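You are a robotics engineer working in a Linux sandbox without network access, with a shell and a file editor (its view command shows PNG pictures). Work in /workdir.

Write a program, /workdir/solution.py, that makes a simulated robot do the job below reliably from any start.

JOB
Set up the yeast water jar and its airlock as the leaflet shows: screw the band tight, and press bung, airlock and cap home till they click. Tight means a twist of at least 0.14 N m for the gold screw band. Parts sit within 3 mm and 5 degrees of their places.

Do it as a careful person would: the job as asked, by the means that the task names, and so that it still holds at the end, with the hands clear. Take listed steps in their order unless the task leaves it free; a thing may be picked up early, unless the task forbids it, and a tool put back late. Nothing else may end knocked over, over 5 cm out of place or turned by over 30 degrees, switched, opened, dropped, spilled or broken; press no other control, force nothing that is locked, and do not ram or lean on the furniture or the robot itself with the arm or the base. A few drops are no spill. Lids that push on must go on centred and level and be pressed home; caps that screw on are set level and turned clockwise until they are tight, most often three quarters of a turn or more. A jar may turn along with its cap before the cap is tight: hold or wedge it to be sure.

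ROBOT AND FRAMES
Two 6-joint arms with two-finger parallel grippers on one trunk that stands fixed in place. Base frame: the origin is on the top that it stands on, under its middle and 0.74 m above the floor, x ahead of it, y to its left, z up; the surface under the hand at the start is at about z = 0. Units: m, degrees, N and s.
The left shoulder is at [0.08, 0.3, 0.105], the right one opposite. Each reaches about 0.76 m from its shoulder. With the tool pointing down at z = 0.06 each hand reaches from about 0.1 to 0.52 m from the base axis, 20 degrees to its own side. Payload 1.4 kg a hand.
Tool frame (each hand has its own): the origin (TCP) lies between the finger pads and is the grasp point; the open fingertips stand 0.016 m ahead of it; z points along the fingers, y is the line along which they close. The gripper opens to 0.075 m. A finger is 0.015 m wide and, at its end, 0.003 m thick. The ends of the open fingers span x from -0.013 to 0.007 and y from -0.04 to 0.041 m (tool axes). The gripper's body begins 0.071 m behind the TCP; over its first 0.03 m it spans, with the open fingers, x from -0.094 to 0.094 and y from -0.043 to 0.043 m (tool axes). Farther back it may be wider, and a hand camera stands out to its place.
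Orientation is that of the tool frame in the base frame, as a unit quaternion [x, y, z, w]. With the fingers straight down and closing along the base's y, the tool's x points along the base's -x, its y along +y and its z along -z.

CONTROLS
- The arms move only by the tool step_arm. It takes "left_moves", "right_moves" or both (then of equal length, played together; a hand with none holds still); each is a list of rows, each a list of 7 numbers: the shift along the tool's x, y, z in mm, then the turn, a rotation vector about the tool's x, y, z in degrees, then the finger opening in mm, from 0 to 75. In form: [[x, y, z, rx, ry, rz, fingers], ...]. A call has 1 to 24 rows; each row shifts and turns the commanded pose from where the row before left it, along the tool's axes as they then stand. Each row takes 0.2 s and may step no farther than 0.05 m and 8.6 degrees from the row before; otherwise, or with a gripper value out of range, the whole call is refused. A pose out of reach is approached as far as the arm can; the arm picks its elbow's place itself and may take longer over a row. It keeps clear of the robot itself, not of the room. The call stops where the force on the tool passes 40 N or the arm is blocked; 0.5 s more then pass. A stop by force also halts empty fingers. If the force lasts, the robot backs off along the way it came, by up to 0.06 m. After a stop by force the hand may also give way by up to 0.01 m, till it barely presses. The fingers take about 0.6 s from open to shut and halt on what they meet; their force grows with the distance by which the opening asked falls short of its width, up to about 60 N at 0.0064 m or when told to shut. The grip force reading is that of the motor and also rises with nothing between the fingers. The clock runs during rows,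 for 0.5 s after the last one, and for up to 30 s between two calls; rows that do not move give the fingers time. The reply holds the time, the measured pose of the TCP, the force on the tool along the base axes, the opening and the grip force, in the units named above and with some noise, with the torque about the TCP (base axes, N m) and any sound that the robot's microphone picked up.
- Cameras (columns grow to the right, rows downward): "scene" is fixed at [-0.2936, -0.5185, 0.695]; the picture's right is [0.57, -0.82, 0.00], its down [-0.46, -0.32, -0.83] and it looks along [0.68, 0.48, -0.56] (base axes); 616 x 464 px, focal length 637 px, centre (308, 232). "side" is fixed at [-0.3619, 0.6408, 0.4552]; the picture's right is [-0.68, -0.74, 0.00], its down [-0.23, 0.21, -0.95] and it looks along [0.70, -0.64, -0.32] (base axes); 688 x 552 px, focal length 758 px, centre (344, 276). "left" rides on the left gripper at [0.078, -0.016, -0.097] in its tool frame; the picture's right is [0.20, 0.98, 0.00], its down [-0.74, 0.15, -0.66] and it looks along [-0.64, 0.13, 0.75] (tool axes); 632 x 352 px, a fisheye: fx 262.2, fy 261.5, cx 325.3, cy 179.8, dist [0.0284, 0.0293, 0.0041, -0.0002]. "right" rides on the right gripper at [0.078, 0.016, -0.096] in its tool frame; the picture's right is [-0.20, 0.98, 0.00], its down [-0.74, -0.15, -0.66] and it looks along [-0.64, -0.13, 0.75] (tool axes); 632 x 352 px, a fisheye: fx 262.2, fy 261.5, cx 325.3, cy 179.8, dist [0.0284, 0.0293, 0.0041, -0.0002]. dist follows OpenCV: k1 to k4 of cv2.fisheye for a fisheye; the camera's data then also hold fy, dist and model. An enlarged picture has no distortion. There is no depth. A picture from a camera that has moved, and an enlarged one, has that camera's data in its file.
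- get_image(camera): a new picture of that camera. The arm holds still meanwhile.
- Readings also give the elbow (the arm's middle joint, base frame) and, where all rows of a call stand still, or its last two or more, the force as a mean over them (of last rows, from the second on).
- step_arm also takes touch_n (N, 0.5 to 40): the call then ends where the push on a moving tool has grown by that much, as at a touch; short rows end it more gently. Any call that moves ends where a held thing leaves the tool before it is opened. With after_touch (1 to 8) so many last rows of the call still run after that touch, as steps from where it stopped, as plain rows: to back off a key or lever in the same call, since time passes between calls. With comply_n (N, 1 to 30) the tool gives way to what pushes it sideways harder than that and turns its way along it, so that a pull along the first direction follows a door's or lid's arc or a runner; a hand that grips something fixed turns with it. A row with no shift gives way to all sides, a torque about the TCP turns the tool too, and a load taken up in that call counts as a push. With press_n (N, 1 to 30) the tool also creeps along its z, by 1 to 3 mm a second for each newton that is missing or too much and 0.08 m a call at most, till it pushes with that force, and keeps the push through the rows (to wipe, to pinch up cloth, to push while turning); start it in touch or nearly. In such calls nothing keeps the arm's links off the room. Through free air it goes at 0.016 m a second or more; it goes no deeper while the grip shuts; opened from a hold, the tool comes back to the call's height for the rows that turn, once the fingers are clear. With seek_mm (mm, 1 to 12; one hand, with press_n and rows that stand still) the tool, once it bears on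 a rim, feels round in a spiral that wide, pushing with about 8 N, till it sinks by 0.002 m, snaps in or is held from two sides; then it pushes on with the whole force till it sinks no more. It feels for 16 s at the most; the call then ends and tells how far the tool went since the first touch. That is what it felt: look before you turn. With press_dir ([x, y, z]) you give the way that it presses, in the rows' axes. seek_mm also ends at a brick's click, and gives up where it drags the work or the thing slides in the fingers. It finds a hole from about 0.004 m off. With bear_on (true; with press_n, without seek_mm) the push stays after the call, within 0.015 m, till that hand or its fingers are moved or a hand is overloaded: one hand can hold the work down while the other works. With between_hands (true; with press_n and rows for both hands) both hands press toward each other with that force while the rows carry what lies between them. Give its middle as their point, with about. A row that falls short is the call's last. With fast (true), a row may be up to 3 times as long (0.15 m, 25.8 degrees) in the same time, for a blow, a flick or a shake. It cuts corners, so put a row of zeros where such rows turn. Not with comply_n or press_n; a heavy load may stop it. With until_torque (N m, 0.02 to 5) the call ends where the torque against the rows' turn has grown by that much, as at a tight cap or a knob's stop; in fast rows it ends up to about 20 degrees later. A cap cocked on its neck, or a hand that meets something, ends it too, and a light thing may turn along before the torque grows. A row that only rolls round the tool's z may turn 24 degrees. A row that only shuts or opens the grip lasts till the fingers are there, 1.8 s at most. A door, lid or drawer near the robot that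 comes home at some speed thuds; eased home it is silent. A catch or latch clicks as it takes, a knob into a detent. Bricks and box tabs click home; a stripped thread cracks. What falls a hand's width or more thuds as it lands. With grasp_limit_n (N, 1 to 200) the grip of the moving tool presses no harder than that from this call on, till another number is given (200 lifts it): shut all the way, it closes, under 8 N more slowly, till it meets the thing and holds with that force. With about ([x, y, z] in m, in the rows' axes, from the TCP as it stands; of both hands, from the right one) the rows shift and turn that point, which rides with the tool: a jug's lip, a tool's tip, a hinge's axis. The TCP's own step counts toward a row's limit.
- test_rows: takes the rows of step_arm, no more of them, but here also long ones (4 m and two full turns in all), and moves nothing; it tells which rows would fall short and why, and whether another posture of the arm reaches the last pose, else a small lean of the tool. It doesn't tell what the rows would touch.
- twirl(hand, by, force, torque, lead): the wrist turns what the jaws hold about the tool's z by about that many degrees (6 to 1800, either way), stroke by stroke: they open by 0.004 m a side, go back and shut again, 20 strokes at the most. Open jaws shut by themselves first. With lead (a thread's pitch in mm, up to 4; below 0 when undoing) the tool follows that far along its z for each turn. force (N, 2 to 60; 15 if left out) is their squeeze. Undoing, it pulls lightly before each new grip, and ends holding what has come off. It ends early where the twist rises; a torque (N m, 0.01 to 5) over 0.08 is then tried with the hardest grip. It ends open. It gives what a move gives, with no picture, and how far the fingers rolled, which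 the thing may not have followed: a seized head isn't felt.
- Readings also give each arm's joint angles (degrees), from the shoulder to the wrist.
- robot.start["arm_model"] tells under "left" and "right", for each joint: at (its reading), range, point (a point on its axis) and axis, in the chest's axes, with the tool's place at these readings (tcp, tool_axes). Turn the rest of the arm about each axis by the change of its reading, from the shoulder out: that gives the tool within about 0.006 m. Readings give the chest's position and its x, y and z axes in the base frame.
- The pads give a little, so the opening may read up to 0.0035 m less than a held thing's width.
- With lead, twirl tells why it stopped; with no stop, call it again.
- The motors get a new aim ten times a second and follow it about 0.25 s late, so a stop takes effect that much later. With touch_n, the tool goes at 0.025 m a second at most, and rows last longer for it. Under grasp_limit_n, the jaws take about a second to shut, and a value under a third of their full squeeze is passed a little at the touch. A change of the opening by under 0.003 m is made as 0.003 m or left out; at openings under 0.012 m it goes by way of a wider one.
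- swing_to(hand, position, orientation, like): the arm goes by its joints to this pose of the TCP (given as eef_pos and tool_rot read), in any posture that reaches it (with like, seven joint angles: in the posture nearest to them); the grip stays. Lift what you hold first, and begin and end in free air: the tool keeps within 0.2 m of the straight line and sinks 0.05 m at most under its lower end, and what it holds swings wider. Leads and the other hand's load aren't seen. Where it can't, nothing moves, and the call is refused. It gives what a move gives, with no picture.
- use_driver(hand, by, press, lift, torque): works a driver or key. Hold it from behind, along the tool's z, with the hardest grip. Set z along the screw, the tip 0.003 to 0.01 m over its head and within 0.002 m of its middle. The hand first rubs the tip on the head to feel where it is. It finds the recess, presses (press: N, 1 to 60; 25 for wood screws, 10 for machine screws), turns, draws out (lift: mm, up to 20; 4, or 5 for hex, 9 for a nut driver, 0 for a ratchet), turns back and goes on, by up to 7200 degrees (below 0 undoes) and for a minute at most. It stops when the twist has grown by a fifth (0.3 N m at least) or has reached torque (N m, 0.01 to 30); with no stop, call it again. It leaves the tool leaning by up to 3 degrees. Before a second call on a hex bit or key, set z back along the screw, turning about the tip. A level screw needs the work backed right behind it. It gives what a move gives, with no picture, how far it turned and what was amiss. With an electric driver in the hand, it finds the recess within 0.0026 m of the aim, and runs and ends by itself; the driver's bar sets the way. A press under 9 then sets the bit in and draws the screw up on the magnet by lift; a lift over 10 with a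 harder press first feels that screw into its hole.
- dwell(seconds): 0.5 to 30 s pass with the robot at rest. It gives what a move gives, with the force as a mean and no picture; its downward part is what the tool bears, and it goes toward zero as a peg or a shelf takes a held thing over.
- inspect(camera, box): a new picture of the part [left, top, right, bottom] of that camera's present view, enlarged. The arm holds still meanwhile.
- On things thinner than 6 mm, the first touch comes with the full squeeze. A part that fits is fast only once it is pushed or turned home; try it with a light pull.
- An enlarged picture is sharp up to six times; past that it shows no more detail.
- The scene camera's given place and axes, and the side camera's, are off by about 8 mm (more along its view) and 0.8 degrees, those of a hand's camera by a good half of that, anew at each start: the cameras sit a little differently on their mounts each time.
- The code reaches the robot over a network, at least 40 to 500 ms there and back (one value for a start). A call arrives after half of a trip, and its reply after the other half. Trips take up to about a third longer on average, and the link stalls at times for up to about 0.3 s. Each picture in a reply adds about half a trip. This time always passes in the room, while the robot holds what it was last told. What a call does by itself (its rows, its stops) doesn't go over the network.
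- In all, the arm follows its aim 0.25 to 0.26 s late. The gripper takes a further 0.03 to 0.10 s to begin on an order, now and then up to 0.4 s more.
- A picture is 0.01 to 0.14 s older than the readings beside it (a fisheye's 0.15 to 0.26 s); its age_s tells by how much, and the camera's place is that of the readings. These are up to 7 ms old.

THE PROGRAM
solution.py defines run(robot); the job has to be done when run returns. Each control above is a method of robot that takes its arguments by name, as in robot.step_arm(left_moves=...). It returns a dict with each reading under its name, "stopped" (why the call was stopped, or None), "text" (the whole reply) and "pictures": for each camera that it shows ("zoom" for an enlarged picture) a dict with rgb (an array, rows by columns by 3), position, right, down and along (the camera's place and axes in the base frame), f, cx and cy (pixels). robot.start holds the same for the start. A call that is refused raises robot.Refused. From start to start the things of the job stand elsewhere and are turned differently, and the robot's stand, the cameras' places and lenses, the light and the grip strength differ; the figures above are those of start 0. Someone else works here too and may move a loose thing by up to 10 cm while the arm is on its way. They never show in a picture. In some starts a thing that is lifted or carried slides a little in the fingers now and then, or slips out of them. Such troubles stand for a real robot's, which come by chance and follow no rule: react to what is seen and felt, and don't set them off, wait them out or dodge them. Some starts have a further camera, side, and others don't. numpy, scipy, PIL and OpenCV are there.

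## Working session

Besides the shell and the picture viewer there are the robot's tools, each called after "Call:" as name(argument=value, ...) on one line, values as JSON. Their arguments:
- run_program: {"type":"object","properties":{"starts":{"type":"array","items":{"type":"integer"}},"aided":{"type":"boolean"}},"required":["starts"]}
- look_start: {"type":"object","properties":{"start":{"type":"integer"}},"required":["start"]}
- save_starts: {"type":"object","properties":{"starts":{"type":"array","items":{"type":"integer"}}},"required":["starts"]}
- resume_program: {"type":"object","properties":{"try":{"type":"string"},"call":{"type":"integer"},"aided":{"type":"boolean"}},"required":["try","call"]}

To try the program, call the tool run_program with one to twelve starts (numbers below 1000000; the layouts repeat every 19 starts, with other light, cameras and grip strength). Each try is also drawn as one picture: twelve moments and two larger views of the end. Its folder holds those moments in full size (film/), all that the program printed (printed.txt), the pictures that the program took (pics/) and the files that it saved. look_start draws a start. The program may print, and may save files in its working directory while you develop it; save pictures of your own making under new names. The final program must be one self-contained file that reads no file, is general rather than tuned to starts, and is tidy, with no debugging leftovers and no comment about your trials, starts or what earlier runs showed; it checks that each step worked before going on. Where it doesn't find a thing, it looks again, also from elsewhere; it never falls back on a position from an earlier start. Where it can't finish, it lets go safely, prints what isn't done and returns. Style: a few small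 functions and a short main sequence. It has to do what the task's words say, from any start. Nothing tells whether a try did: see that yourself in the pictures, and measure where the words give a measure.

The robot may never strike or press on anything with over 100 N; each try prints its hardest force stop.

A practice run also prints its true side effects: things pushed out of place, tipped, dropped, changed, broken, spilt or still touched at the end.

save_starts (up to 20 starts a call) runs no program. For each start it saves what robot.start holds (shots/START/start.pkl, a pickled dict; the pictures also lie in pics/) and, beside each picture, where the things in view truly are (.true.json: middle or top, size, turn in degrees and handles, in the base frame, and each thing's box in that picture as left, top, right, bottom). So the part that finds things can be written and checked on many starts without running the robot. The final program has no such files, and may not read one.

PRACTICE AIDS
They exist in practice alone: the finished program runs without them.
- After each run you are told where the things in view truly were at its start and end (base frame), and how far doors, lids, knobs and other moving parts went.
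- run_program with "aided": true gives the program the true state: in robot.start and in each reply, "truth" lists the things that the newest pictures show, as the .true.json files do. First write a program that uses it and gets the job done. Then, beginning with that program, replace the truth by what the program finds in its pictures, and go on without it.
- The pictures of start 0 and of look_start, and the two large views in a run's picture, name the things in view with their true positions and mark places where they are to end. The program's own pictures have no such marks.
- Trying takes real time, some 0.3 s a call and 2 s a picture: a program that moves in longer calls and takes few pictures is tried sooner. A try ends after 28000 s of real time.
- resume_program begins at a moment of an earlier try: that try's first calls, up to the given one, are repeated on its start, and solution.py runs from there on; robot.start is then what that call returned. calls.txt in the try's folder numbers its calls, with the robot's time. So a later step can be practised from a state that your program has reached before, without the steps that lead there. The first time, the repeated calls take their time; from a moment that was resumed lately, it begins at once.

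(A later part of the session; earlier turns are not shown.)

```bash
cd /workdir; cat src/a_geom.py src/b_arm.py
```

```text
"""Sets up the yeast water jar and its airlock.

The hand cameras find the parts by colour and measure them by fitting outlines. The stand serves
as a gauge for the arms' reading errors. One arm carries a part while the other watches from the
side. Lengths are in metres and angles in radians, except in the tables of shapes (mm).
"""
from contextlib import suppress
from copy import copy

import cv2
import numpy as np
from scipy.optimize import least_squares
from scipy.spatial.transform import Rotation

MM, DEG = 0.001, np.pi / 180
BOARD_TOP = 12 * MM
UP = np.array([0.0, 0.0, 1.0])
inv, norm = np.linalg.inv, np.linalg.norm
random = np.random.default_rng(0)


class Trouble(Exception):
    """A step did not work out."""


class Blocked(Trouble):
    """An arm has no way to a place; it has not moved."""


# ---------------------------------------------------------------- poses

def pose(R=np.eye(3), p=(0, 0, 0)):
    T = np.zeros(np.broadcast_shapes(np.shape(R)[:-2], np.shape(p)[:-1]) + (4, 4))
    T[..., :3, :3], T[..., :3, 3], T[..., 3, 3] = R, p, 1
    return T


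def turn(axis, angle):
    R, i, j = np.zeros(np.shape(angle) + (3, 3)), (axis + 1) % 3, (axis + 2) % 3
    R[..., axis, axis], R[..., i, i], R[..., j, j] = 1, np.cos(angle), np.cos(angle)
    R[..., j, i], R[..., i, j] = np.sin(angle), -np.sin(angle)
    return R


def aimed(heading, tilt):
    """Tool axes that point down, tilted toward the heading, with the jaws closing level."""
    return turn(2, heading) @ turn(1, np.pi - np.asarray(tilt))


def apply(T, points):
    return points @ T[..., :3, :3].swapaxes(-1, -2) + (T[:3, 3] if T.ndim == 2 else T[..., None, :3, 3])


def shifted(T, shift):
    return pose(T[..., :3, :3], T[..., :3, 3] + shift)


def twist(x):
    return pose(Rotation.from_rotvec(x[3:]).as_matrix(), x[:3])


def untwist(T):
    return np.concatenate([T[..., :3, 3], Rotation.from_matrix(T[..., :3, :3]).as_rotvec()], -1)


def unit(v):
    return v / np.maximum(norm(v, axis=-1, keepdims=True), 1e-12)


def heading(v):
    return np.arctan2(v[..., 1], v[..., 0])


def wrap(angle, period=2 * np.pi):
    return (angle + period / 2) % period - period / 2


def grid(*axes):
    return np.stack(np.meshgrid(*axes, indexing='ij'), -1).reshape(-1, len(axes))


def spread(mm, degrees):
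    """Standard deviations of a pose: three shifts and three turns."""
    return np.r_[np.ones(3) * mm * MM, np.ones(3) * degrees * DEG]


# ---------------------------------------------------------------- the arm

LINKS = np.array([[0, 0, 0], [20, 0, 0], [0, 0, 264], [-60, 0, 245], [0, 0, 74], [0, 0, 0], [44, 0, 166.3]]) * MM
AXES = [2, 1, 1, 1, 0, 2]
LIMITS = np.array([[-140, -88, 2, -88, -88, -118], [140, 118, 175, 88, 88, 118]]) * DEG
STIFFNESS = np.array([80, 80, 80, 10, 10, 10])
FRICTION = np.array([0.5, 1.0, 1.0, 1.0, 0.8, 0.75]) * DEG     # how far a moving joint trails its aim
KICK = np.array([0.9, 1.8, 1.5, 1.5, 1.3, 1.2]) * DEG          # the one-row pulse that just frees it
BACKLASH = np.array([0.15, 0.05, 0.03, 0.03, 0.08, 0.08]) * DEG
SAG = np.array([0, 0.05, 0.1, 0.2, 0.7, 0.6]) * DEG            # unread bend per N m
MASSES = [(1, 1.2, [0, 0, 0.13]), (2, 1.0, [-0.03, 0, 0.12]), (3, 0.75, [0, 0, 0.054]), (5, 0.7, [0.014, 0, 0.076])]
# What calibration finds: the base's pose, the joints' zeros, their sag and the camera's mount.
ERROR_SPREAD = np.r_[spread(6, 1), np.full(6, 2 * DEG), 0.6 * SAG + 1e-6, spread(4, 0.5)]


def chain(q, base):
    """The frames of the six joints and of the tool."""
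    frames = [base]
    for i in range(6):
        frames.append(frames[-1] @ pose(turn(AXES[i], q[..., i]), LINKS[i]))
    return frames[1:] + [frames[-1] @ pose(p=LINKS[6])]


def solve_joints(T, base):
    T = inv(base) @ T
    wrist = T[..., :3, 3] - T[..., :3, :3] @ LINKS[6]
    R = turn(2, -heading(wrist)) @ T[..., :3, :3]
    pitch = wrap(np.arctan2(R[..., 0, 2], R[..., 2, 2]) - 2.4) + 2.4
    r = norm(wrist[..., :2], axis=-1) - LINKS[1, 0] - LINKS[4, 2] * np.sin(pitch)
    z = wrist[..., 2] - LINKS[4, 2] * np.cos(pitch)
    upper, fore = norm(LINKS[2]), norm(LINKS[3])
    bend = np.arccos(np.clip((r * r + z * z - upper ** 2 - fore ** 2) / (2 * upper * fore), -1, 1))
    shoulder = np.arctan2(r, z) - np.arctan2(fore * np.sin(bend), upper + fore * np.cos(bend))
    elbow = np.where(bend > 0.2, bend - np.arctan2(LINKS[3, 0], LINKS[3, 2]), -1)
    return np.stack([heading(wrist), shoulder, elbow, pitch - shoulder - elbow,
                     -np.arcsin(R[..., 1, 2].clip(-1, 1)), np.arctan2(R[..., 1, 0], R[..., 1, 1])], -1)


def room(q):
    """How far the joints are from their limits."""
    return np.minimum(q - LIMITS[0], LIMITS[1] - q).min(-1)


def jacobian(frames, point):
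    axes = np.stack([F[..., :3, a] for F, a in zip(frames, AXES)], -2)
    arms = np.stack([point - F[..., :3, 3] for F in frames[:6]], -2)
    return np.concatenate([np.cross(axes, arms), axes], -1).swapaxes(-1, -2)


def weight_torques(q, base):
    frames = chain(q, base)
    return sum(-9.81 * kg * (np.arange(6) <= link) * jacobian(frames, (frames[link] @ [*at, 1])[..., :3])[..., 2, :]
               for link, kg, at in MASSES)


class Arm:
    """One arm. Joint angles are as the motors read them; poses are where the tool truly is."""

    def __init__(self, robot, side):
        self.robot, self.side, self.sign = robot, side, 1 if side == 'left' else -1
        self.mirror = np.where([1, 0, 0, 0, 1, 1], -self.sign, 1)
        self.base = pose(p=[0.06, 0.3 * self.sign, 0.105])
        self.errors, self.slack, self.q = np.zeros(24), np.zeros(6), None
        self.kick, self.trail = np.array([KICK, KICK]), np.array([FRICTION, FRICTION])
        self.held, self.grip, self.opening, self.wood = None, None, 75 * MM, None
        self.snapped = self.at_part = False
        self.read(robot.start)
        self.aim = self.q.copy()
        self.lens = robot.start['pictures'][side]
        self.mount = inv(chain(self.q, self.base)[6]) @ camera_pose(self.lens)

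    def read(self, reply):
        """Takes the readings; the joint angles are refined with the finer reading of the TCP."""
        get = lambda name: np.array(reply[f'{self.side}_{name}'], float)
        q = (np.delete(get('joint angles'), 2) - [0, 0, 0, 0, 90, 0]) * DEG * self.mirror
        frames = chain(q, self.base)
        J = jacobian(frames, frames[6][:3, 3])[:3]
        self.moved_to(q + J.T @ np.linalg.solve(J @ J.T + 0.02 * np.eye(3), get('eef_pos') - frames[6][:3, 3]))
        self.gap, self.force, self.torque, self.reply = float(get('finger_gap')), get('contact_force'), get('wrist_torque'), reply
        self.snapped |= any(line.startswith('heard') and ('snap' in line or 'click' in line) for line in reply['text'].splitlines())

    def moved_to(self, q):
        if self.q is not None:
            self.slack = np.clip(self.slack + q - self.q, -BACKLASH, BACKLASH)
        self.q = q

    def bend(self, q, errors):
        return errors[6:12] + (SAG + errors[12:18]) * weight_torques(q, self.base)

    def frames(self, q=None, errors=None, slack=None):
        q, errors = self.q if q is None else q, self.errors if errors is None else errors
        slack = self.slack if slack is None else slack
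        return chain(q - slack + self.bend(q, errors), self.base @ twist(errors[:6]))

    def tool(self, q=None):
        return self.frames(q)[6]

    def eye(self, errors=None):
        """The camera's pose in the tool frame."""
        return self.mount @ twist((self.errors if errors is None else errors)[18:])

    def joints(self, T):
        q = solve_joints(T, self.base @ twist(self.errors[:6]))
        return q + self.slack - self.bend(q - self.errors[6:12], self.errors)

    def yielding(self, q, force, point):
        """How far past q to aim, so that the tool exerts this force at the point (tool frame)."""
        frames = self.frames(q)
        return np.asarray(force) @ jacobian(frames, (frames[6] @ [*point, 1])[..., :3])[..., :3, :] / STIFFNESS

    def overreach(self, q, aim):
        return norm((self.tool(aim) - self.tool(q))[..., :3, 3], axis=-1)

    def rows(self, start, aims):
        tools = chain(np.vstack([start, aims]), self.base)[6]
        return untwist(inv(tools[:-1]) @ tools[1:]) / spread(1, 1)

    def send(self, aims, **options):
        """Plays joint aims, one a row. Returns why it stopped, if it did."""
        aims = np.clip(aims, LIMITS[0] + 0.5 * DEG, LIMITS[1] - 0.5 * DEG)
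        aims = np.vstack([self.glide(a, b) for a, b in zip([self.aim, *aims], aims)])
        for part in np.split(aims, range(24, len(aims), 24)):
            rows = np.c_[self.rows(self.aim, part), np.full(len(part), self.opening / MM)]
            reply = self.robot.step_arm(**{f'{self.side}_moves': rows.tolist()}, **options)
            self.read(reply)
            self.aim = part[-1]
            stop = reply['stopped'] or ('out of reach' if 'out of reach' in reply['text'] else None)
            if stop:
                self.aim = self.q.copy()
                return stop

    def glide(self, start, aim, pace=1.0):
        """Aims from the one to the other, easing in and out."""
        size = np.abs(self.rows(start, np.linspace(start, aim, 21)[1:]))
        count = 20 * max(norm(size[:, :3], axis=1).max() / 45, norm(size[:, 3:], axis=1).max() / 8) / pace
        steps = np.ones(int(np.ceil(count)) + 1 if count > 1 else 1)
        steps[[0, -1]] = 0.5
        return list(start + (aim - start) * (np.cumsum(steps) / steps.sum())[:, None])

    def load(self, q):
        return self.yielding(q, UP * self.held.weight, apply(self.grip, self.held.middle)) if self.held else 0 * q

    def play(self, aims):
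        """Like send, but a stop means trouble."""
        stop = self.send(aims)
        if stop:
            raise Trouble(f'the {self.side} arm stopped: {stop}')

    def lead(self, change):
        """How far to aim ahead of joints that are to move by this much."""
        return np.where(change > 0, self.trail[1], self.trail[0]) * np.clip(change / (0.5 * DEG), -1, 1)

    def go(self, q, pace=1.0):
        """Goes to q, aiming past it by what friction and load will take, and learns how much that is."""
        if room(q) < 0:
            raise Blocked(f'the {self.side} arm cannot reach that far')
        way, ahead = np.sign(q - self.q) * (np.abs(q - self.q) > 1.5 * DEG), self.lead(q - self.q)
        start = self.q + self.load(self.q) + ahead
        self.play([start] + self.glide(start, q + self.load(q) + ahead, pace))
        which = (way > 0).astype(int), np.arange(6)
        self.trail[which] = np.clip(self.trail[which] + 0.2 * np.clip(way * (q - self.q), -DEG, DEG), 0, 3 * FRICTION)

    def withdraw(self, T):
        """Goes slowly to the pose; the wrist gives way where it meets its limits."""
        q = self.joints(T)
        self.go(np.r_[q[:3], np.clip(q, LIMITS[0] + 2 * DEG, LIMITS[1] - 2 * DEG)[3:]], 0.3)

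    def relax(self):
        """Takes the strain off the joints. The aim is told outright if it can be, since rows drift from it."""
        aim = self.q + self.load(self.q)
        T, like = chain(aim, self.base)[6], np.insert(aim * self.mirror / DEG + [0, 0, 0, 0, 90, 0], 2, 0)
        try:
            self.read(self.robot.swing_to(hand=self.side, position=T[:3, 3].tolist(), like=like.tolist(),
                                          orientation=Rotation.from_matrix(T[:3, :3]).as_quat().tolist()))
            self.aim = aim
        except self.robot.Refused:
            self.play([aim])

    def nudge(self, step):
        """Moves the joints by small steps with one short pulse each, and learns the pulses' size."""
        way = np.sign(step) * (np.abs(step) > 0.04 * DEG)
        which, before, rest = ((way > 0).astype(int), np.arange(6)), self.q, self.q + step + self.load(self.q)
        self.play([rest, rest + way * self.kick[which], rest])
        short = np.abs(way) * (np.abs(step) - way * (self.q - before))
        stuck = np.abs(way) * (way * (self.q - before) < 0.03 * DEG)
        self.kick[which] = np.clip(self.kick[which] + np.clip(0.5 * short, -0.3 * DEG, 0.2 * DEG) + 0.15 * DEG * stuck, KICK / 2, 1.7 * KICK)

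    def correction(self, goal, frame):
        """The joint steps that bring a frame on the tool to the goal, sparing the big joints if it can,
        and the shift that each step gives."""
        frames = self.frames()
        now, weight = frames[6] @ frame, np.r_[1, 1, 1, 0.025, 0.025, 0.025]
        error = weight * np.r_[goal[:3, 3] - now[:3, 3], untwist(goal @ inv(now))[3:]]
        for used in ([0, 1, 0, 1, 1, 1], 1):
            J = weight[:, None] * jacobian(frames, now[:3, 3]) * used
            step = np.linalg.solve(J.T @ J + 1e-5 * np.eye(6), J.T @ error)
            if norm(J @ step - error) < 0.6 * MM:
                break
        return step, J

    def settle(self, goal, frame, within, above=0, tries=10):
        """Brings a frame on the tool this near to the goal, or to where it need only sink from about that far above.
        Returns how far off it was."""
        misses = []
        for _ in range(tries):
            step, J = self.correction(goal, frame)
            step[1] += above / J[2, 1]
            step[1] *= abs(J[2, 1] * step[1]) > 0.45 * above
            misses.append(norm(J @ step))
            if misses[-1] < within:
                break
            if np.abs(step).max() > 1.5 * DEG:
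                self.go(self.q + step, 0.2)
            else:
                self.nudge(step)
        return misses[0]

    def sink(self, goal, frame):
        """Lowers a frame on the tool to the goal's height by the shoulder alone, pushing only lightly on what it meets."""
        place = lambda: (self.tool() @ frame)[:3, 3]
        swing = lambda: (goal[2, 3] - place()[2]) / jacobian(self.frames(), place())[2, 1]
        start, lead, most = self.q + self.load(self.q), 0.4 * DEG, swing() + 1.6 * DEG
        while swing() > 0 and lead < most:
            lead += np.clip(0.6 * swing(), 0.2 * DEG, 0.8 * DEG)
            self.play([start + lead * (np.arange(6) == 1)])

    def jaws(self, opening, force=200):
        self.opening = min(opening, 75 * MM)
        self.send([self.aim], grasp_limit_n=force)

    def look(self, point=None, size=None):
        """A picture from the hand camera; with a point, enlarged to a field of that size around it."""
        self.relax()
        if point is None:
            picture = self.robot.get_image(camera=self.side)['pictures'][self.side]
        else:
            whole = View(self.lens, self.tool() @ self.eye())
            half = max(53, whole.f[0] * size / norm(point - whole.pose[:3, 3]) / 2)
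            middle = np.clip(whole.project(point), 30, whole.size - 30)
            box = np.r_[np.maximum(middle - half, 0), np.minimum(middle + half, whole.size)]
            picture = self.robot.inspect(camera=self.side, box=box.astype(int).tolist())['pictures']['zoom']
        self.moved_to(solve_joints(camera_pose(picture) @ inv(self.mount), self.base))
        return View(picture, self.tool() @ self.eye(), self)


def hand_distance(points, gap):
    """Roughly how far points in the tool frame lie outside the gripper."""
    x, y, z = points[..., 0] / MM, np.abs(points[..., 1]) / MM, points[..., 2] / MM
    half = gap / 2 / MM
    outer = half + np.maximum(3 + 0.15 * (16 - z), 6 - 0.32 * z)
    slope = np.minimum(0.77 * (-4 - x) - 0.63 * (16 - z), z + 40 + 0.3 * np.minimum(-50 - x, 50))
    pieces = [(x - 7, slope, -94 - x, z - 16, -62 - z, half - y, y - outer),
              (x - 7, -94 - x, z + 58, -88 - z, y - 45),
              (np.hypot(x + 44, y) - 30, z + 80, -200 - z)]
    return MM * np.min([np.max(np.broadcast_arrays(*piece), 0) for piece in pieces], 0)
```

```bash
cd /workdir; cat src/c_see.py src/d_cell.py
```

```text
# ---------------------------------------------------------------- outlines in pictures

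def camera_pose(picture):
    axes = np.array([picture['right'], picture['down'], picture['along']]).T
    return pose(Rotation.from_matrix(axes).as_matrix(), picture['position'])


class View:
    """A picture with its camera's pose, and the hand that took it."""

    def __init__(self, picture, T, arm=None):
        self.rgb, self.pose, self.arm = picture['rgb'], T, arm
        self.f = np.array([picture['f'], picture.get('fy', picture['f'])])
        self.centre, self.size = np.array([picture['cx'], picture['cy']]), np.array(self.rgb.shape[1::-1])
        self.fisheye = [*picture['dist'][::-1], 1] if picture.get('model') == 'fisheye' else None
        if arm:
            self.q, self.slack, self.gap = arm.q.copy(), arm.slack.copy(), arm.gap
            self.smooth, self.blurred = cv2.GaussianBlur(self.rgb.astype(np.float32) / 255, (0, 0), 0.8), {}

    def project(self, points):
        local = (points - self.pose[:3, 3]) @ self.pose[:3, :3]
        if self.fisheye is None:
            return self.centre + self.f * local[..., :2] / np.maximum(local[..., 2:], 1e-3)
        angle = np.arctan2(norm(local[..., :2], axis=-1, keepdims=True), local[..., 2:])
        return self.centre + self.f * unit(local[..., :2]) * angle * np.polyval(self.fisheye, angle ** 2)

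    def covers(self, pixels):
        inside = ((pixels > 4) & (pixels < self.size - 4)).all(-1)
        return inside if self.fisheye is None else inside & (norm(pixels - self.centre, axis=-1) < 300)

    def sample(self, image, pixels):
        flat = (pixels - 0.5).astype(np.float32).reshape(-1, 1, 2)
        parts = [cv2.remap(image, flat[i:i + 30000], None, cv2.INTER_LINEAR, borderMode=cv2.BORDER_REPLICATE)
                 for i in range(0, len(flat), 30000)]
        return np.concatenate(parts).reshape(pixels.shape[:-1] + image.shape[2:])


class Thing:
    """A thing shaped by a closed profile of (radius, height, core) in mm: a square core, grown by the radius."""

    def __init__(self, name, profile, least=0.38, clear=False, faint=(), leans=(90,), long=1.0, weight=0.0):
        self.name, self.clear, self.faint, self.weight = name, clear, faint, weight
        self.least = least                          # the share of its outline that must lie on edges
        self.leans = np.array(leans) * DEG          # the tilts at which it rests when it has fallen over
        self.profile = np.array([(*corner, 0)[:3] for corner in profile], float) * MM
        self.stretch = np.array([1, long])
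        self.rounding, _, self.core = self.profile[(self.profile[:, 0] + self.profile[:, 2]).argmax()]
        self.radius, self.height = self.rounding + self.core, self.profile[:, 1].max()
        self.middle = UP * self.height / 2
        self.pose, self.squash = None, np.ones(3)

    def centre(self):
        return apply(self.pose, self.middle)

    def radial(self, points, core):
        d = np.abs(points[..., :2]) - np.asarray(core)[..., None] * self.stretch
        return norm(np.maximum(d, 0), axis=-1) + np.minimum(d.max(-1), 0)

    def distance(self, points):
        """Roughly how far points lie outside the thing's hull."""
        local = apply(inv(self.pose), points)
        return np.maximum(self.radial(local, self.core) - self.rounding, np.abs(local[..., 2] - self.middle[2]) - self.middle[2])

    def contains(self, points):
        near = self.distance(points) < 0
        local = apply(inv(self.pose), points[near]) / self.squash
        inside = np.zeros(len(local), bool)
        for a, b in zip(self.profile, np.roll(self.profile, -1, 0)):
            if a[1] != b[1]:
                t = (local[:, 2] - a[1]) / (b[1] - a[1])
                inside ^= (t >= 0) & (t < 1) & (self.radial(local, a[2] + t * (b[2] - a[2])) < a[0] + t * (b[0] - a[0]) - 1e-4)
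        near[near] = inside
        return near

    def outline(self, eye, step):
        """Points on the thing's edges and contours as seen from the eye, and their directions (own frame)."""
        points, directions, eye = [], [], eye / self.squash
        along = lambda length: (np.arange(int(length / step + 0.3)) + 0.5)[:, None] / max(int(length / step + 0.3), 1)
        for i, ((r, z, c), (r2, z2, c2)) in enumerate(zip(self.profile, np.roll(self.profile, -1, 0))):
            for quarter in range(4) if r + c > 0 else ():
                R = turn(2, quarter * np.pi / 2)
                corner, other = (np.r_[(R @ v)[:2] * self.stretch, 0] for v in ([1, 1, 0], [1, -1, 0]))
                if i not in self.faint:
                    angle = (quarter + along(r * np.pi / 2)[:, 0]) * np.pi / 2
                    ring, side = turn(2, angle), along(c * norm(corner - other))
                    points += [c * corner + r * ring[:, :, 0] + z * UP, c * (other + side * (corner - other)) + r * R[:, 0] + z * UP]
                    directions += [ring[:, :, 1], 0 * side + R[:, 1]]
                if z != z2 and r2 + c2 > 0:
                    sight = eye - c * corner
                    graze = (r + (r2 - r) * (eye[2] - z) / (z2 - z)) / norm(sight[:2])
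                    for out in turn(2, heading(sight) + np.array([-1, 1]) * np.arccos(np.clip(graze, -1, 1)))[:, :, 0]:
                        if abs(graze) < 1 and (out * corner >= 0).all() or r == r2 == 0:
                            a, b, t = c * corner + r * out + z * UP, c2 * corner + r2 * out + z2 * UP, along(abs(z2 - z))
                            points.append(a + t * (b - a))
                            directions.append(0 * t + unit(b - a))
        return np.vstack(points) * self.squash, np.vstack(directions) * self.squash


def unhidden(eye, points, things=(), hands=()):
    """Which points the eye sees past these things and grippers (pose, gap)."""
    reach = np.r_[np.arange(0.6, 20, 0.8), np.arange(20, 140, 3)][:, None] * MM
    rays = points[:, None] + unit(eye - points)[:, None] * reach
    seen = np.ones(len(points), bool)
    for thing in things:
        if not thing.clear:
            seen &= ~thing.contains(rays).any(1)
    for T, gap in hands:
        rays = points[:, None] + (eye - points)[:, None] * np.r_[np.linspace(0, 0.1, 12), np.linspace(0.12, 0.9, 50)][:, None]
        seen &= hand_distance(apply(inv(T), rays), gap).min(1) > 1 * MM
    return seen


def visible_outline(view, thing, others=(), hands=(), spacing=7):
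    eye = view.pose[:3, 3]
    points, directions = thing.outline(apply(inv(thing.pose), eye), spacing * norm(eye - thing.centre()) / view.f[0])
    keep = view.covers(view.project(apply(thing.pose, points)))
    own = (view.pose @ inv(view.arm.eye()), view.gap)
    keep[keep] = unhidden(eye, apply(thing.pose, points[keep]), {thing, *others}, [own, *hands])
    return points[keep], directions[keep]


def in_picture(view, T, points, directions):
    """The pixels of outline points, and the outline's normals there."""
    pixels = view.project(apply(T, points))
    along = unit(view.project(apply(T, points + 1e-4 * directions)) - pixels)
    return pixels, along[..., ::-1] * [-1, 1]


def contrast(a, b):
    """The step between two colours, with a change of hue counting for more than one of shade."""
    step = (a - b) / ((a + b) / 2 + 0.16)
    shade = step.mean(-1)
    return np.sqrt(shade ** 2 + 4 * ((step - shade[..., None]) ** 2).sum(-1))


def nearest_edges(view, pixels, normals, reach):
    """How far along each normal the picture has an edge, and how clear that is."""
    s = np.arange(-reach - 1, reach + 1.01, 0.5)
    lines = pixels[:, None] + s[:, None] * normals[:, None]
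    colours = sum(view.sample(view.smooth, lines + side * normals[:, None, ::-1] * [1, -1]) for side in (-2, 0, 2)) / 3
    strength = contrast(colours[:, 2:], colours[:, :-2])
    before, at, after, s = strength[:, :-2], strength[:, 1:-1], strength[:, 2:], s[2:-2]
    peak = np.where((at >= before) & (at > after) & (at > 0.006), at, 0)
    best = np.arange(len(pixels)), (peak / (peak + 0.03) * np.exp(-1.4 * (s / reach) ** 2)).argmax(1)
    offset = s[best[1]] + 0.25 * (before - after)[best] / np.minimum((before - 2 * at + after)[best], -1e-9)
    return np.where(peak[best] > 0, offset, 0), (peak[best] / (peak[best] + 0.02)) ** 2


def sensitivity(view, T, world, normals):
    """How the outline's pixels move along their normals with a twist of the frame T."""
    pixels = view.project(world)
    pull = np.stack([((view.project(world + 1e-6 * axis) - pixels) * normals).sum(1) for axis in np.eye(3)], 1) / 1e-6
    return np.c_[pull @ T[:3, :3], np.cross(world - T[:3, 3], pull) @ T[:3, :3]]


def fit(views, things, free, others=(), hands=(), reaches=(10, 7, 5, 3, 2, 2)):
    """Lays the things' outlines on the pictures' edges by moving the things and views in free (item: spread).
    Returns the share of each thing's outline that lies on an edge."""
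    items, first = list(free), [item.pose for item in free]
    prior = np.concatenate(list(free.values())) ** -2.0
    for count, reach in enumerate(reaches):
        if count % 3 == 0:
            outlines = [(view, thing, *visible_outline(view, thing, [*things, *others], hands)) for view in views for thing in things]
            outlines = [outline for outline in outlines if len(outline[2])]
            if not outlines:
                return np.zeros(len(things))
        rows = []
        for view, thing, points, directions in outlines:
            pixels, normals = in_picture(view, thing.pose, points, directions)
            J = [sensitivity(view, item.pose, apply(thing.pose, points), normals) * (1 if item is thing else -1)
                 if item in (thing, view) else np.zeros((len(points), 6)) for item in items]
            rows.append((np.hstack(J), *nearest_edges(view, pixels, normals, reach), np.full(len(points), things.index(thing))))
        J, offset, clarity, owner = map(np.concatenate, zip(*rows))
        moved = np.concatenate([untwist(inv(T) @ item.pose) for T, item in zip(first, items)])
        step = np.zeros(len(prior))
        for scale in reach / np.array([1, 2, 4, 4, 5]):
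            weight = clarity / (1 + ((J @ step - offset) / scale) ** 2) ** 2 / scale ** 2
            step = np.linalg.solve(J.T @ (J * weight[:, None]) + np.diag(prior), J.T @ (weight * offset) - prior * moved)
        for item, x in zip(items, step.reshape(-1, 6)):
            item.pose = item.pose @ twist(x)
    hit = (np.abs(J @ step - offset) < 0.8) & (clarity > 0.1)
    return np.array([hit[owner == k].sum() / max((owner == k).sum(), 10) for k in range(len(things))])


def edge_votes(view, thing, shifts, blur, others, hands):
    """How many points of the thing's outline meet an edge at each shift, and how many were tried."""
    points, directions = visible_outline(view, thing, others, hands, spacing=4 * blur)
    pick = random.permutation(len(points))[:160]
    if not len(pick):
        return np.zeros(len(shifts)), 0
    if blur not in view.blurred:
        view.blurred[blur] = cv2.GaussianBlur(view.smooth, (0, 0), blur)
    pixels, normals = in_picture(view, shifted(thing.pose, shifts), points[pick], directions[pick])
    across, along = (contrast(*(view.sample(view.blurred[blur], pixels + side * blur * n) for side in (-1, 1))) ** 2
                     for n in (normals, normals[..., ::-1] * [1, -1]))
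    return (np.maximum((across - along) / (across + along + 0.03 ** 2), 0) ** 2 * view.covers(pixels)).sum(1), len(pick)


def search(views, thing, poses, shifts, blur, others=(), hands=()):
    """Each pose at the shift where the thing's outline meets the most edges, best first."""
    found = []
    for thing.pose in poses:
        votes, count = map(sum, zip(*[edge_votes(view, thing, shifts, blur, others, hands) for view in views]))
        found.append((votes.max() / max(count, 20), shifted(thing.pose, shifts[votes.argmax()])))
    return [T for _, T in sorted(found, key=lambda entry: -entry[0])]


def locate(views, thing, poses, shifts, blur, freedom, others=(), hands=(), tries=4):
    """Fits the thing from the likeliest poses and keeps the best fit. Returns the share of its outline on edges."""
    fits = []
    for thing.pose in search(views, thing, poses, shifts, blur, others, hands)[:tries]:
        reaches = np.r_[np.geomspace(4 * blur, 3, 7), 2, 2]
        fits.append((fit(views, [thing], {thing: freedom}, others, hands, reaches)[0], thing.pose))
    share, thing.pose = max(fits, key=lambda entry: entry[0])
    return share


def sideways(view, point, reach, step):
    """Shifts of a point across the line of sight."""
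    ahead = unit(point - view.pose[:3, 3])
    across = unit(np.cross(ahead, UP))
    return grid(*[np.arange(-reach, reach + 1e-6, step)] * 2) @ [across, np.cross(ahead, across)]


# ---------------------------------------------------------------- the things

def make_things():
    """Shapes stand on z = 0, as in the finished jar. Colours are log(red/green), log(blue/green) against the board."""
    things = [
        Thing('board', [(0, 0), (1, 0, 169), (1, 12, 169), (0, 12)], faint=[1], long=419 / 169),
        Thing('rest', [(0, 0), (2, 0, 33), (2, 22, 33), (5.5, 22), (5.5, 2), (0, 2)], faint=[1]),
        Thing('stand', [(0, 0), (12.5, 0, 52.5), (12.5, 40, 52.5), (0, 40, 29.73), (0, 12.5, 29.73), (0, 12.5)], 0.48, faint=[1]),
        Thing('jar', [(0, 2.5), (4.1, 2.5, 21.1), (4.1, 88.4, 21.1), (0, 88.4), (0, 0), (7, 0, 20.3), (8.5, 1.5, 20.3), (8.5, 96.4, 20.3),
                      (23.4, 106), (23.4, 126), (19.5, 126), (19.5, 106), (0, 106)], 0.27, clear=True, faint=[5], weight=3.5),
        Thing('strainer', [(0, 0), (18, 0), (18.8, 0.8), (18.8, 23.4), (22.5, 23.4), (23.25, 24.2), (23.25, 28.2), (22.45, 29),
                           (17.3, 29), (16.5, 28.2), (16.5, 2), (0, 2)], leans=[79]),
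        Thing('disc', [(9, 0), (15, 0), (15.8, 0.8), (15.8, 6.2), (23, 6.2), (23, 8.7), (13.5, 8.7), (13.5, 19.2), (12.7, 20),
                       (9.8, 20), (9, 19.2)], leans=[37, 132]),
        Thing('band', [(24, 0), (27.5, 0), (28.4, 0.9), (28.5, 20), (28.1, 20.5), (18.3, 20.5), (18, 20.1), (18, 18), (24, 18)]),
        Thing('bung', [(5, 0), (8, 0), (8.8, 0.8), (8.8, 12), (13.2, 12), (14, 12.8), (14, 22.2), (13.2, 23),
                       (6.2, 23), (5, 22)], leans=[67, 90]),
        Thing('airlock', [(0, 0), (4.1, 0), (4.9, 0.8), (4.9, 19), (19, 19), (19, 22.6), (19, 75), (17, 75), (17, 22.6), (5, 22.6),
                          (5, 58.1), (4.1, 59), (0, 59)], 0.27, clear=True, faint=[8], leans=[90, 45]),
        Thing('float', [(10.5, 0), (11.2, 0), (12, 0.8), (12, 30.3), (12, 30.9), (12, 33.6), (10.6, 35), (0, 35), (0, 33), (10.5, 33)]),
        Thing('cap', [(19.5, 0), (22, 0), (22.55, 0.6), (22.55, 11), (21.5, 12), (0, 12), (0, 10), (19.5, 10)])]
    return {thing.name: thing for thing in things}


COLOURS = {'stand': (-0.3, 0.3, -0.09), 'rest': (0.19, -0.23, -0.06), 'band': (0.23, -0.45, -0.18), 'jar': (0.3, -0.18, -0.2),
           'strainer': (-0.4, -0.24, -0.1), 'cap': (-0.58, 0.71, -0.15), 'float': (0.13, -0.9, -0.11), 'bung': (0.69, -0.03, -0.22),
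           'airlock': (-0.1, 0.13, -0.05), 'disc': (-0.07, 0.14, 0.01)}


# ---------------------------------------------------------------- keeping clear

def hand_spheres(gap):
    """The gripper as (x, y, z, radius) in the tool frame."""
    finger = [(x, side * (gap / 2 / MM + y), z, 0)
              for z, back, thick in [(16, -4, 3), (8, -11, 4), (0, -17, 6), (-12, -27, 10), (-25, -38, 14), (-40, -55, 19), (-55, -94, 25)]
              for x in np.linspace(back, 7, int((7 - back) / 12) + 2) for y in (0, thick) for side in (-1, 1)]
    palm = [(x, y, -73, 15) for x in np.linspace(-82, -5, 5) for y in np.linspace(-1, 1, 5) * (12 + gap / 2 / MM)]
    return np.array(finger + palm + [(-44, 0, z, 32) for z in (-105, -135, -165)] + [(35, 0, -102, 20), (75, 0, -100, 30)]) * MM


LINK_SPHERES = [(0, 0, -70, 65), (0, 0, 0, 60), (1, 0, 70, 45), (1, 0, 135, 45), (1, 0, 200, 45), (2, 0, 0, 55),
                (2, -55, 40, 50), (2, -60, 110, 45), (2, -60, 180, 45), (3, 0, 0, 50), (3, -60, 74, 40)]


def arm_spheres(arm, q, gap, ignore=()):
    """Middles and radii of spheres that fill the links, the gripper and what it holds."""
    frames, hand = arm.frames(q), hand_spheres(gap)
    if arm.held and arm.held not in ignore:
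        rings = grid(np.arange(8) * np.pi / 4, np.linspace(0, arm.held.height, 4))
        out = turn(2, rings[:, 0])[:, :, 0]
        load = out * arm.held.rounding + np.round(out) * arm.held.core + rings[:, 1:] * UP
        hand = np.vstack([hand, np.c_[apply(arm.grip, load), np.zeros(len(load))]])
    links = [apply(frames[i], np.array([[x, 0, z]]) * MM) for i, x, z, _ in LINK_SPHERES]
    return np.concatenate([*links, apply(frames[6], hand[:, :3])], -2), np.r_[np.array(LINK_SPHERES)[:, 3] * MM, hand[:, 3]]


class Cell:
    """The two arms and what is known about the things."""

    def __init__(self, robot):
        self.arms = [Arm(robot, 'left'), Arm(robot, 'right')]
        self.things, self.troubles = make_things(), (Trouble, ValueError, robot.Refused)
        self.searching, self.stack, self.views = True, [self.stand], []

    def __getattr__(self, name):
        return self.things[name]

    def other(self, arm):
        return self.arms[arm is self.arms[0]]

    def standing(self, *but):
        held = [arm.held for arm in self.arms]
        return [thing for thing in self.things.values() if thing.pose is not None and thing not in (*held, *but)]

    def hiding(self, thing):
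        return self.standing(self.board, *(self.stack if thing is self.stand else [thing]))

    def loose(self):
        return [self.things[name] for name in COLOURS if self.things[name] not in [*self.stack, *[arm.held for arm in self.arms]]]

    def hands(self):
        return [(arm.tool(), arm.gap) for arm in self.arms]

    def clearance(self, arm, q, gap=None, ignore=(), other_q=None):
        """The least distance between the arm at q (one or many) and everything else."""
        points, radii = arm_spheres(arm, q, arm.gap if gap is None else gap, ignore)
        root, points, root_radii, radii = points[..., :5, :], points[..., 7:, :], radii[:5], radii[7:]
        x, y, z = np.moveaxis(points, -1, 0)
        gaps = [z - 0.14 * self.searching, np.hypot(x + 0.03, y) - 0.08] + [thing.distance(points) for thing in self.standing(*ignore)]
        if self.board.pose is None:
            gaps.append(0.89 * (0.5 * z + 0.49 - x))
        else:
            far, side, _ = np.moveaxis(apply(inv(self.board.pose), points) - [0.175, 0, 0], -1, 0)
            gaps += [0.89 * (0.5 * z - far), np.maximum(0.44 - np.abs(side), z - 0.14)]      # leaflet, things beside the board
        other, other_radii = arm_spheres(self.other(arm), self.other(arm).q if other_q is None else other_q, 75 * MM)
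        coarse = (other_radii > 0) | (np.arange(len(other)) % 5 == 0)
        squares = (points ** 2).sum(-1)[..., None] - 2 * points @ other[coarse].T + (other[coarse] ** 2).sum(-1)
        gaps.append((np.sqrt(np.abs(squares)) - other_radii[coarse]).min(-1) - 20 * MM)
        own = (norm(points[..., 4:, None, :] - root[..., None, :, :], axis=-1) - root_radii).min(-1) - radii[4:] - 5 * MM
        return np.minimum((np.min(gaps, 0) - radii).min(-1), own.min(-1))

    def passable(self, arm, a, b, margin):
        """Whether the joints can go straight from a to b; close to an end, its own clearance will do."""
        travel = 0.45 * np.abs(b - a)[:4].sum() + 0.15 * np.abs(b - a)[4:].sum()
        t = np.linspace(0, 1, int(travel / 0.02) + 3)
        path = a + t[:, None] * (b - a)
        if arm.held is self.jar and (arm.tool(path) @ arm.grip)[:, 2, 2].min() < np.cos(12 * DEG):
            return False
        gaps = self.clearance(arm, path)
        return (gaps > np.minimum(margin, np.minimum(gaps[0] + 0.1 * travel * t, gaps[-1] + 0.1 * travel * (1 - t)) - 1e-3)).all()

    def waypoints(self, arm, goal, count):
        """Postures high up and about the way to the goal, nearest first."""
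        T = arm.tool(arm.q + random.uniform(-0.1, 1.1, (count, 1)) * (goal - arm.q))
        out = (T[:, :3, 3] - arm.base[:3, 3]) * [1, 1, 0]
        p = T[:, :3, 3] + UP * random.uniform(0, 0.2, (count, 1)) + out * random.uniform(-0.4, 0.1, (count, 1))
        tilt = np.arccos(-T[:, 2, 2]) + random.uniform(-10, 30, count) * DEG
        R = aimed(heading(T[:, :3, 1]) - np.pi / 2, tilt)
        if arm.held is self.jar:
            R = turn(2, heading(T[:, :3, 1]) - heading(arm.tool()[:3, 1])) @ arm.tool()[:3, :3]
        q = arm.joints(pose(R, p))
        if arm.held is not self.jar:
            folded = random.uniform([0, -35, 70, 30, -30, -30], [0, 15, 110, 85, 30, 30], (count // 4, 6)) * DEG
            q[::4] = folded + [1, 0, 0, 0, 0.3, 0.7] * (arm.q + random.uniform(-0.2, 1.2, (count // 4, 1)) * (goal - arm.q))
        q = q[room(q) > 2 * DEG]
        q = q[self.clearance(arm, q) > 25 * MM]
        return q[np.argsort(effort(q - arm.q) + effort(q - goal))]

    def route(self, arm, goal):
        for margin in (20 * MM, 10 * MM, 3 * MM):
            if self.passable(arm, arm.q, goal, margin):
                return [goal]
            first, last = [], []
            vias = self.waypoints(arm, goal, 600)
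            for via in [*vias[:30], *random.permutation(vias[30:])[:50]]:
                ends = self.passable(arm, arm.q, via, margin), self.passable(arm, via, goal, margin)
                if all(ends):
                    return [via, goal]
                first, last = first + [via] * int(ends[0]), last + [via] * int(ends[1])
            for a in first[:8]:
                for b in last[:8]:
                    if self.passable(arm, a, b, margin):
                        return [a, b, goal]
        raise Blocked(f'the {arm.side} arm has no free way')

    def travel(self, arm, goal):
        for q in self.route(arm, goal):
            arm.go(q, 0.5 if arm.held is self.jar else 0.8)

    def travel_to_any(self, arm, goals):
        """Goes to one of these postures, the earlier the better."""
        for goal in [*goals[:4], *random.permutation(goals[4:])[:8]]:
            with suppress(Blocked):
                return self.travel(arm, goal)
        raise Blocked(f'the {arm.side} camera cannot get a view')

    def park(self, arm):
        if effort(arm.q - parked(arm)) > 0.2:
            self.travel(arm, parked(arm))

    def viewpoints(self, arm, point, distances, elevations, count=20000):
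        """Postures whose camera has the point ahead of the fingers, and the camera's places."""
        pick = lambda low, high: random.uniform(low, high, count)
        R = aimed(heading(point - arm.base[:3, 3]) + pick(-80, 80) * DEG, pick(-15, 70) * DEG) @ turn(2, pick(-40, 40) * DEG)
        sight = unit(np.c_[pick(-0.45, 0.45), pick(-0.45, -0.2), np.ones(count)]) * pick(*distances)[:, None]
        T = pose(R, point - (R @ apply(arm.eye(), sight)[..., None])[..., 0])
        q, eyes = arm.joints(T), (T @ arm.eye())[:, :3, 3]
        elevation = np.arcsin(unit(eyes - point)[:, 2]) / DEG
        keep = (room(q) > 4 * DEG) & (elevation > elevations[0]) & (elevation < elevations[1])
        q, eyes = q[keep][:400], eyes[keep][:400]
        keep = self.clearance(arm, q) > 25 * MM if len(q) else []
        return q[keep], eyes[keep]


def effort(change):
    return norm(change * [2, 2, 2, 1, 1, 0.5], axis=-1)


def parked(arm):
    return posture(arm, 0.25, 0.25, 45, 45, 25)


def posture(arm, reach, height, bearing, head, tilt):
    """Joints for a TCP at this reach and height; bearing and heading (degrees) count toward the arm's own side."""
    p = arm.base[:3, 3] * [1, 1, 0] + turn(2, arm.sign * bearing * DEG) @ [reach, 0, height]
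    return arm.joints(pose(aimed(arm.sign * head * DEG, tilt * DEG), p))
```

```bash
cd /workdir; cat src/e_find.py
```

```text
# ---------------------------------------------------------------- finding things

def seen_colours(view, points, things=()):
    """The colours at these points (two hues and a shade, all as logarithms), and which of them the picture shows."""
    pixels, eye = view.project(points), view.pose[:3, 3]
    logs = np.log(view.sample(view.smooth, pixels) + 0.03)
    seen = view.covers(pixels) & (logs.max(-1) > np.log(0.11))
    rays = eye + unit(points[seen] - eye)[:, None] * np.arange(0.06, 0.17, 0.004)[:, None]
    seen[seen] = hand_distance(apply(view.arm.eye() @ inv(view.pose), rays), view.gap).min(1) > 3 * MM
    for thing in things:
        rays = points[seen, None] + unit(eye - points[seen])[:, None] * np.arange(-0.02, 0.16, 0.008)[:, None]
        seen[seen] = thing.distance(rays).min(1) > 0
    return np.c_[logs[:, [0, 2]] - logs[:, 1:2], 0.25 * logs.mean(1)], seen


def wood_colour(views):
    middle = grid(np.arange(0.24, 0.46, 0.01), np.arange(-0.2, 0.35, 0.01), [BOARD_TOP])
    return np.median(np.vstack([colours[seen] for colours, seen in (seen_colours(view, middle) for view in views)]), 0)


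def colour_patches(cell, thing, xs, ys, height):
    """How much each place of the grid looks like the middle of a patch of the thing's colour and size."""
    points, colour = grid(xs, ys, [BOARD_TOP + height]), np.array(COLOURS[thing.name])
    votes, weights = np.zeros(len(points)), np.full(len(points), 2.0)
    for view in cell.views:
        colours, seen = seen_colours(view, points, cell.hiding(thing))
        weight = seen / norm(points - view.pose[:3, 3], axis=1) ** 2
        votes += weight * np.exp(-(norm(colours - view.arm.wood - colour, axis=1) / (0.05 + 0.25 * norm(colour))) ** 2)
        weights += weight
    size = min(thing.radius, 0.05) / (xs[1] - xs[0])
    near, wide = (cv2.GaussianBlur((votes / weights).reshape(len(xs), -1), (0, 0), size * k).ravel() for k in (0.6, 1.8))
    return near - wide


def colour_spots(cell, thing):
    """The likeliest places of the thing by its colour, best first."""
    xs, ys = np.arange(0.07, 0.6, 4 * MM), np.arange(-0.55, 0.65, 4 * MM)
    heights = (0.02, 0.06) if thing is cell.jar else (min(0.7 * thing.height, 1.3 * thing.radius),)
    score = np.min([colour_patches(cell, thing, xs, ys, height) for height in heights], 0)
    points, spots = grid(xs, ys, [0]), []
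    if cell.board.pose is not None:
        score *= np.interp(cell.board.distance(points + UP * BOARD_TOP / 2), [0, 0.02], [1, 0.7])
        score *= np.interp(apply(inv(cell.board.pose), points)[:, 0], [0.14, 0.16, 0.19, 0.2], [1, 0.4, 0.4, 0])    # the leaflet
    enough = max(0.01, 0.4 * score.max())
    while len(spots) < 4 and score.max() > enough:
        spots.append(points[score.argmax()])
        score[norm(points - spots[-1], axis=1) < 2 * min(thing.radius, 0.05) + 0.01] = 0
    return spots


def overview(cell, arm):
    """Pictures of the whole board from one arm; each time after the first from other places."""
    views, vary = [], (arm.wood is not None) * np.array([0.03, 0.02, 12, 15, 6])
    for place in [(0.15, 0.18, -10, 25, 30), (0.18, 0.19, 10, -40, 25), (0.15, 0.18, -45, -35, 25), (0.3, 0.18, -65, -40, 35)]:
        choices = np.array([posture(arm, *place + vary * random.uniform([0, 0, -1, -1, 0], 1)) for _ in range(20)])
        with suppress(Blocked):
            cell.travel_to_any(arm, choices[(room(choices) > 0) & (cell.clearance(arm, choices) > 5 * MM)])
            views.append(arm.look())
    if arm.wood is None:
        arm.wood = wood_colour(views)
    return views


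def look_around(cell):
    cell.views = []
    for arm in cell.arms:
        cell.park(cell.other(arm))
        cell.views += overview(cell, arm)


def find_board(cell):
    poses = pose(p=grid([0.29, 0.35, 0.41], np.arange(-0.12, 0.25, 0.06), [0]))
    shifts = grid(*[np.arange(-32, 33, 4)] * 2, [0]) * MM
    locate(cell.views, cell.board, poses, shifts, 2, spread([20, 20, 1], [0.2, 0.2, 3]), cell.standing(), tries=2)


def resting(cell, thing, spot, tilt, yaws):
    """The thing's poses with its middle over the spot, on whatever is flat there."""
    low = np.min(np.cos(tilt) * (thing.profile[:, 1] - thing.middle[2]) - np.sin(tilt) * thing.profile[:, 0])
    flats = [flat for flat in (cell.board, cell.stand) if flat is not thing and flat.radial(apply(inv(flat.pose), spot), flat.core) < 0]
    floor = sum(flat.height for flat in flats)
    return pose(turn(2, np.array(yaws) * DEG) @ turn(1, tilt), spot + (floor - low) * UP) @ pose(p=-thing.middle)


def resting_poses(cell, thing, spot):
    """The ways in which the thing may stand, lie or lean: their poses, how freely they vary and how likely they are."""
    if thing.core:
        return [(resting(cell, thing, spot, 0, range(0, 90, 6)), spread([6, 6, 2], [1, 1, 6]), 1)]
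    lying = [(resting(cell, thing, spot, tilt, range(0, 360, 12)), spread(3, 8), 0.95) for tilt in thing.leans]
    return [(resting(cell, thing, spot, 0, [0]), spread([6, 6, 2], 2), 1), *lying,
            (resting(cell, thing, spot, np.pi, [0]), spread([6, 6, 2], 2), 0.8)]


def aim_camera(cell, arm, point, size, elevations):
    """Brings the arm's camera to where nothing hides the point."""
    q, eyes = cell.viewpoints(arm, point, (0.22, 0.4), elevations)
    rays = point + unit(eyes - point)[:, None] * np.arange(0.02, 0.25, 0.01)[:, None]
    hidden = sum(thing.distance(rays).min(1) < size / 4 for thing in cell.standing(cell.board))
    cell.travel_to_any(arm, q[np.argsort(hidden + 4 * norm(eyes - point, axis=1) + random.uniform(0, 0.1, len(q)) + 0.1 * effort(q - arm.q))])


def close_view(cell, point, size):
    """An enlarged picture of the point, from the nearest arm that can see it."""
    for arm in sorted(cell.arms, key=lambda arm: norm(arm.base[:3, 3] - point)):
        with suppress(Blocked):
            cell.park(cell.other(arm))
            aim_camera(cell, arm, point, size, (35, 75))
            return arm.look(point, size)
    raise Blocked('no camera can get a close view')


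def field(thing):
    return np.hypot(thing.height, 2 * thing.radius) + 45 * MM


def hue_odds(view, thing):
    """Less than one if the picture lacks the thing's hue where it is taken to be."""
    points = apply(thing.pose, thing.middle + random.uniform(-1, 1, (3000, 3)) * [thing.radius, thing.radius, thing.height / 2])
    (colours, seen), hue = seen_colours(view, points[thing.contains(points)]), COLOURS[thing.name][:2]
    misfits = norm((colours[seen] - view.arm.wood)[:, :2] - hue, axis=1) / (0.05 + 0.25 * norm(hue))
    return 1 if thing.clear else np.interp(np.percentile([*misfits, 9], 30), [1.2, 2.2], [1, 0.6])


def examine(cell, thing, spot):
    """Takes a close look at the spot. Returns how well the thing's outline fits there, and its pose."""
    view = close_view(cell, spot + UP * (BOARD_TOP + min(thing.height / 2, 2 * thing.radius)), field(thing) + 15 * MM)
    reach = 12 * MM + max(thing.height / 6, thing.core / 2)
    shifts, fits = grid(*[np.arange(-reach, reach, reach / 14)] * 2, [0]), []
    for poses, freedom, odds in resting_poses(cell, thing, spot):
        share = locate([view], thing, poses, shifts, 5, freedom, cell.hiding(thing), tries=min(len(poses), 5))
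        fits.append((odds * hue_odds(view, thing) * share, thing.pose))
    note('spot', thing.name, spot[:2] / MM, np.array([f[0] for f in fits]))
    thing.pose = None
    return max(fits, key=lambda entry: entry[0])


def likely_spots(cell, thing, was):
    """Where the thing was, then the spots of its colour, then those that are seen from elsewhere."""
    if was is not None:
        yield apply(was, thing.middle) * [1, 1, 0]
    for attempt in range(3):
        if attempt or was is not None:
            look_around(cell)
        yield from colour_spots(cell, thing)


def find(cell, thing, doubt=0):
    """Examines the likely spots until the thing's outline fits well, the more so the more doubt there is; else keeps the best fit."""
    was, thing.pose, cell.searching, fits = thing.pose, None, True, [(0, None)]
    for spot in likely_spots(cell, thing, was):
        with suppress(Blocked):
            fits.append(examine(cell, thing, spot))
        if fits[-1][0] > (1.45 + 0.1 * doubt) * thing.least:
            break
    share, T = max(fits, key=lambda entry: entry[0])
    if share < 1.15 * thing.least:
        raise Trouble(f'the {thing.name} cannot be found')
    thing.pose, cell.searching = T, False


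def find_stack(cell):
    """Finds the stand again; if it has been moved, so has all that is on it."""
    was = cell.stand.pose
    try:
        find(cell, cell.stand)
        moved = untwist(squared(inv(was) @ cell.stand.pose)) * [1, 1, 0, 0, 0, 1]
    finally:
        cell.stand.pose = was
    note('stand moved', moved / spread(1, 1))
    if (np.abs(moved) > spread(4, 3)).any():
        for thing in cell.stack:
            thing.pose = was @ twist(moved) @ inv(was) @ thing.pose


def sight_stand(view, stand, rough):
    """Where this view has the stand, in the camera's frame; rough says that its place is known only roughly."""
    known = stand.pose
    poses = [shifted(known @ pose(turn(2, yaw * DEG)), depth * MM * view.pose[:3, 2])
             for yaw in (np.arange(-45, 45, 6) if rough else (-3, 0, 3)) for depth in (-24, -12, 0, 12, 24)]
    shifts = sideways(view, stand.centre(), *((0.04, 0.004) if rough else (0.024, 0.002)))
    share = locate([view], stand, poses, shifts, 4, spread(20, 5), tries=5)
    found, stand.pose = stand.pose, known
    return inv(view.pose) @ found if share > 0.66 else None


def adjust_arms(cell, sights):
    """Finds the arms' errors and the stand's place that explain the sights best. Returns the worst misfit."""
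    stand = cell.stand.pose

    def misfits(x):
        placed, out = stand @ twist(np.array([*x[48:50], 0, 0, 0, x[50]])), []
        for arm, errors in zip(cell.arms, x[:48].reshape(2, -1) * ERROR_SPREAD):
            if any(view.arm is arm for view, _ in sights):
                q, slack, seen = map(np.array, zip(*[(view.q, view.slack, T) for view, T in sights if view.arm is arm]))
                off = inv(placed) @ arm.frames(q, errors, slack)[6] @ arm.eye(errors) @ seen
                out.append(untwist(squared(off) @ pose(p=0.04 * UP)) - np.r_[0.04 * UP, 0, 0, 0])
        return np.r_[(np.vstack(out) / spread(0.4, 0.12)).ravel(), x[:48]]

    solved = least_squares(misfits, np.r_[np.concatenate([arm.errors / ERROR_SPREAD for arm in cell.arms]), 0, 0, 0])
    for arm, errors in zip(cell.arms, solved.x[:48].reshape(2, -1) * ERROR_SPREAD):
        arm.errors = errors
    cell.stand.pose = stand @ twist(np.array([*solved.x[48:50], 0, 0, 0, solved.x[50]]))
    return np.abs(solved.fun[:-48]).max()


def squared(T):
    """The pose turned about its own z by the quarter turns that bring it nearest to no turn."""
    angle = heading(T[..., :3, 0])
    return T @ pose(turn(2, wrap(angle, np.pi / 2) - angle))


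def calibrate(cell, arm, sights, count=7):
    """Views the stand from postures that differ as much as they can."""
    tried, known = [], 0
    while known < count:
        if len(tried) > known + 2 + min(known, 3):
            raise Trouble('the stand is not where it seemed to be')
        q, _ = cell.viewpoints(arm, cell.stand.centre(), (0.22, 0.35), (30, 80))
        novelty = np.min([norm((q - old) * [2, 2, 2, 1, 1.5, 0.7], axis=1) for old in tried], 0) if len(tried) > 1 else 0
        cell.travel_to_any(arm, q[np.argsort(0.15 * effort(q - arm.q) - novelty + random.uniform(0, 0.02, len(q)))])
        tried.append(arm.q)
        view = arm.look(cell.stand.centre(), 0.28 if known < 2 else 0.21)
        seen = sight_stand(view, cell.stand, not known)
        misfit = None
        if seen is not None:
            misfit = adjust_arms(cell, [*sights, (view, seen)])
            if misfit < 6:
                sights.append((view, seen))
                known += 1
            else:
                adjust_arms(cell, sights)
        note('sight', arm.side, misfit)


def rise(cell):
    for arm in cell.arms:
        T = arm.tool()
        arm.go(arm.joints(pose(T[:3, :3] @ turn(1, -12 * DEG), [*T[:2, 3], 0.19])), 0.6)
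        cell.park(arm)


def find_stand(cell):
    """Calibrates both arms on the stand, and takes their pictures of the board."""
    for attempt in range(4):
        with suppress(Trouble):
            cell.stand.pose, cell.views, sights = None, [], []
            for arm in cell.arms:
                cell.park(cell.other(arm))
                cell.views += overview(cell, arm)
                spots = colour_spots(cell, cell.stand) if not sights else None
                if spots:
                    cell.stand.pose = pose(p=spots[attempt // 2 % len(spots)] + BOARD_TOP * UP)
                if cell.stand.pose is None:
                    raise Trouble('no stand in sight')
                calibrate(cell, arm, sights)
            for view in cell.views:
                view.pose = view.arm.frames(view.q, slack=view.slack)[6] @ view.arm.eye()
            return
    raise Trouble('the stand cannot be found')


def survey(cell):
    find_stand(cell)
    find_board(cell)
    note('board', cell.board.pose[:3, 3] / MM)
    for thing in cell.loose():
        with suppress(Trouble):
            find(cell, thing)


def note(*a):
    print(*[np.round(x, 2) if isinstance(x, (float, np.ndarray)) else x for x in a])
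```

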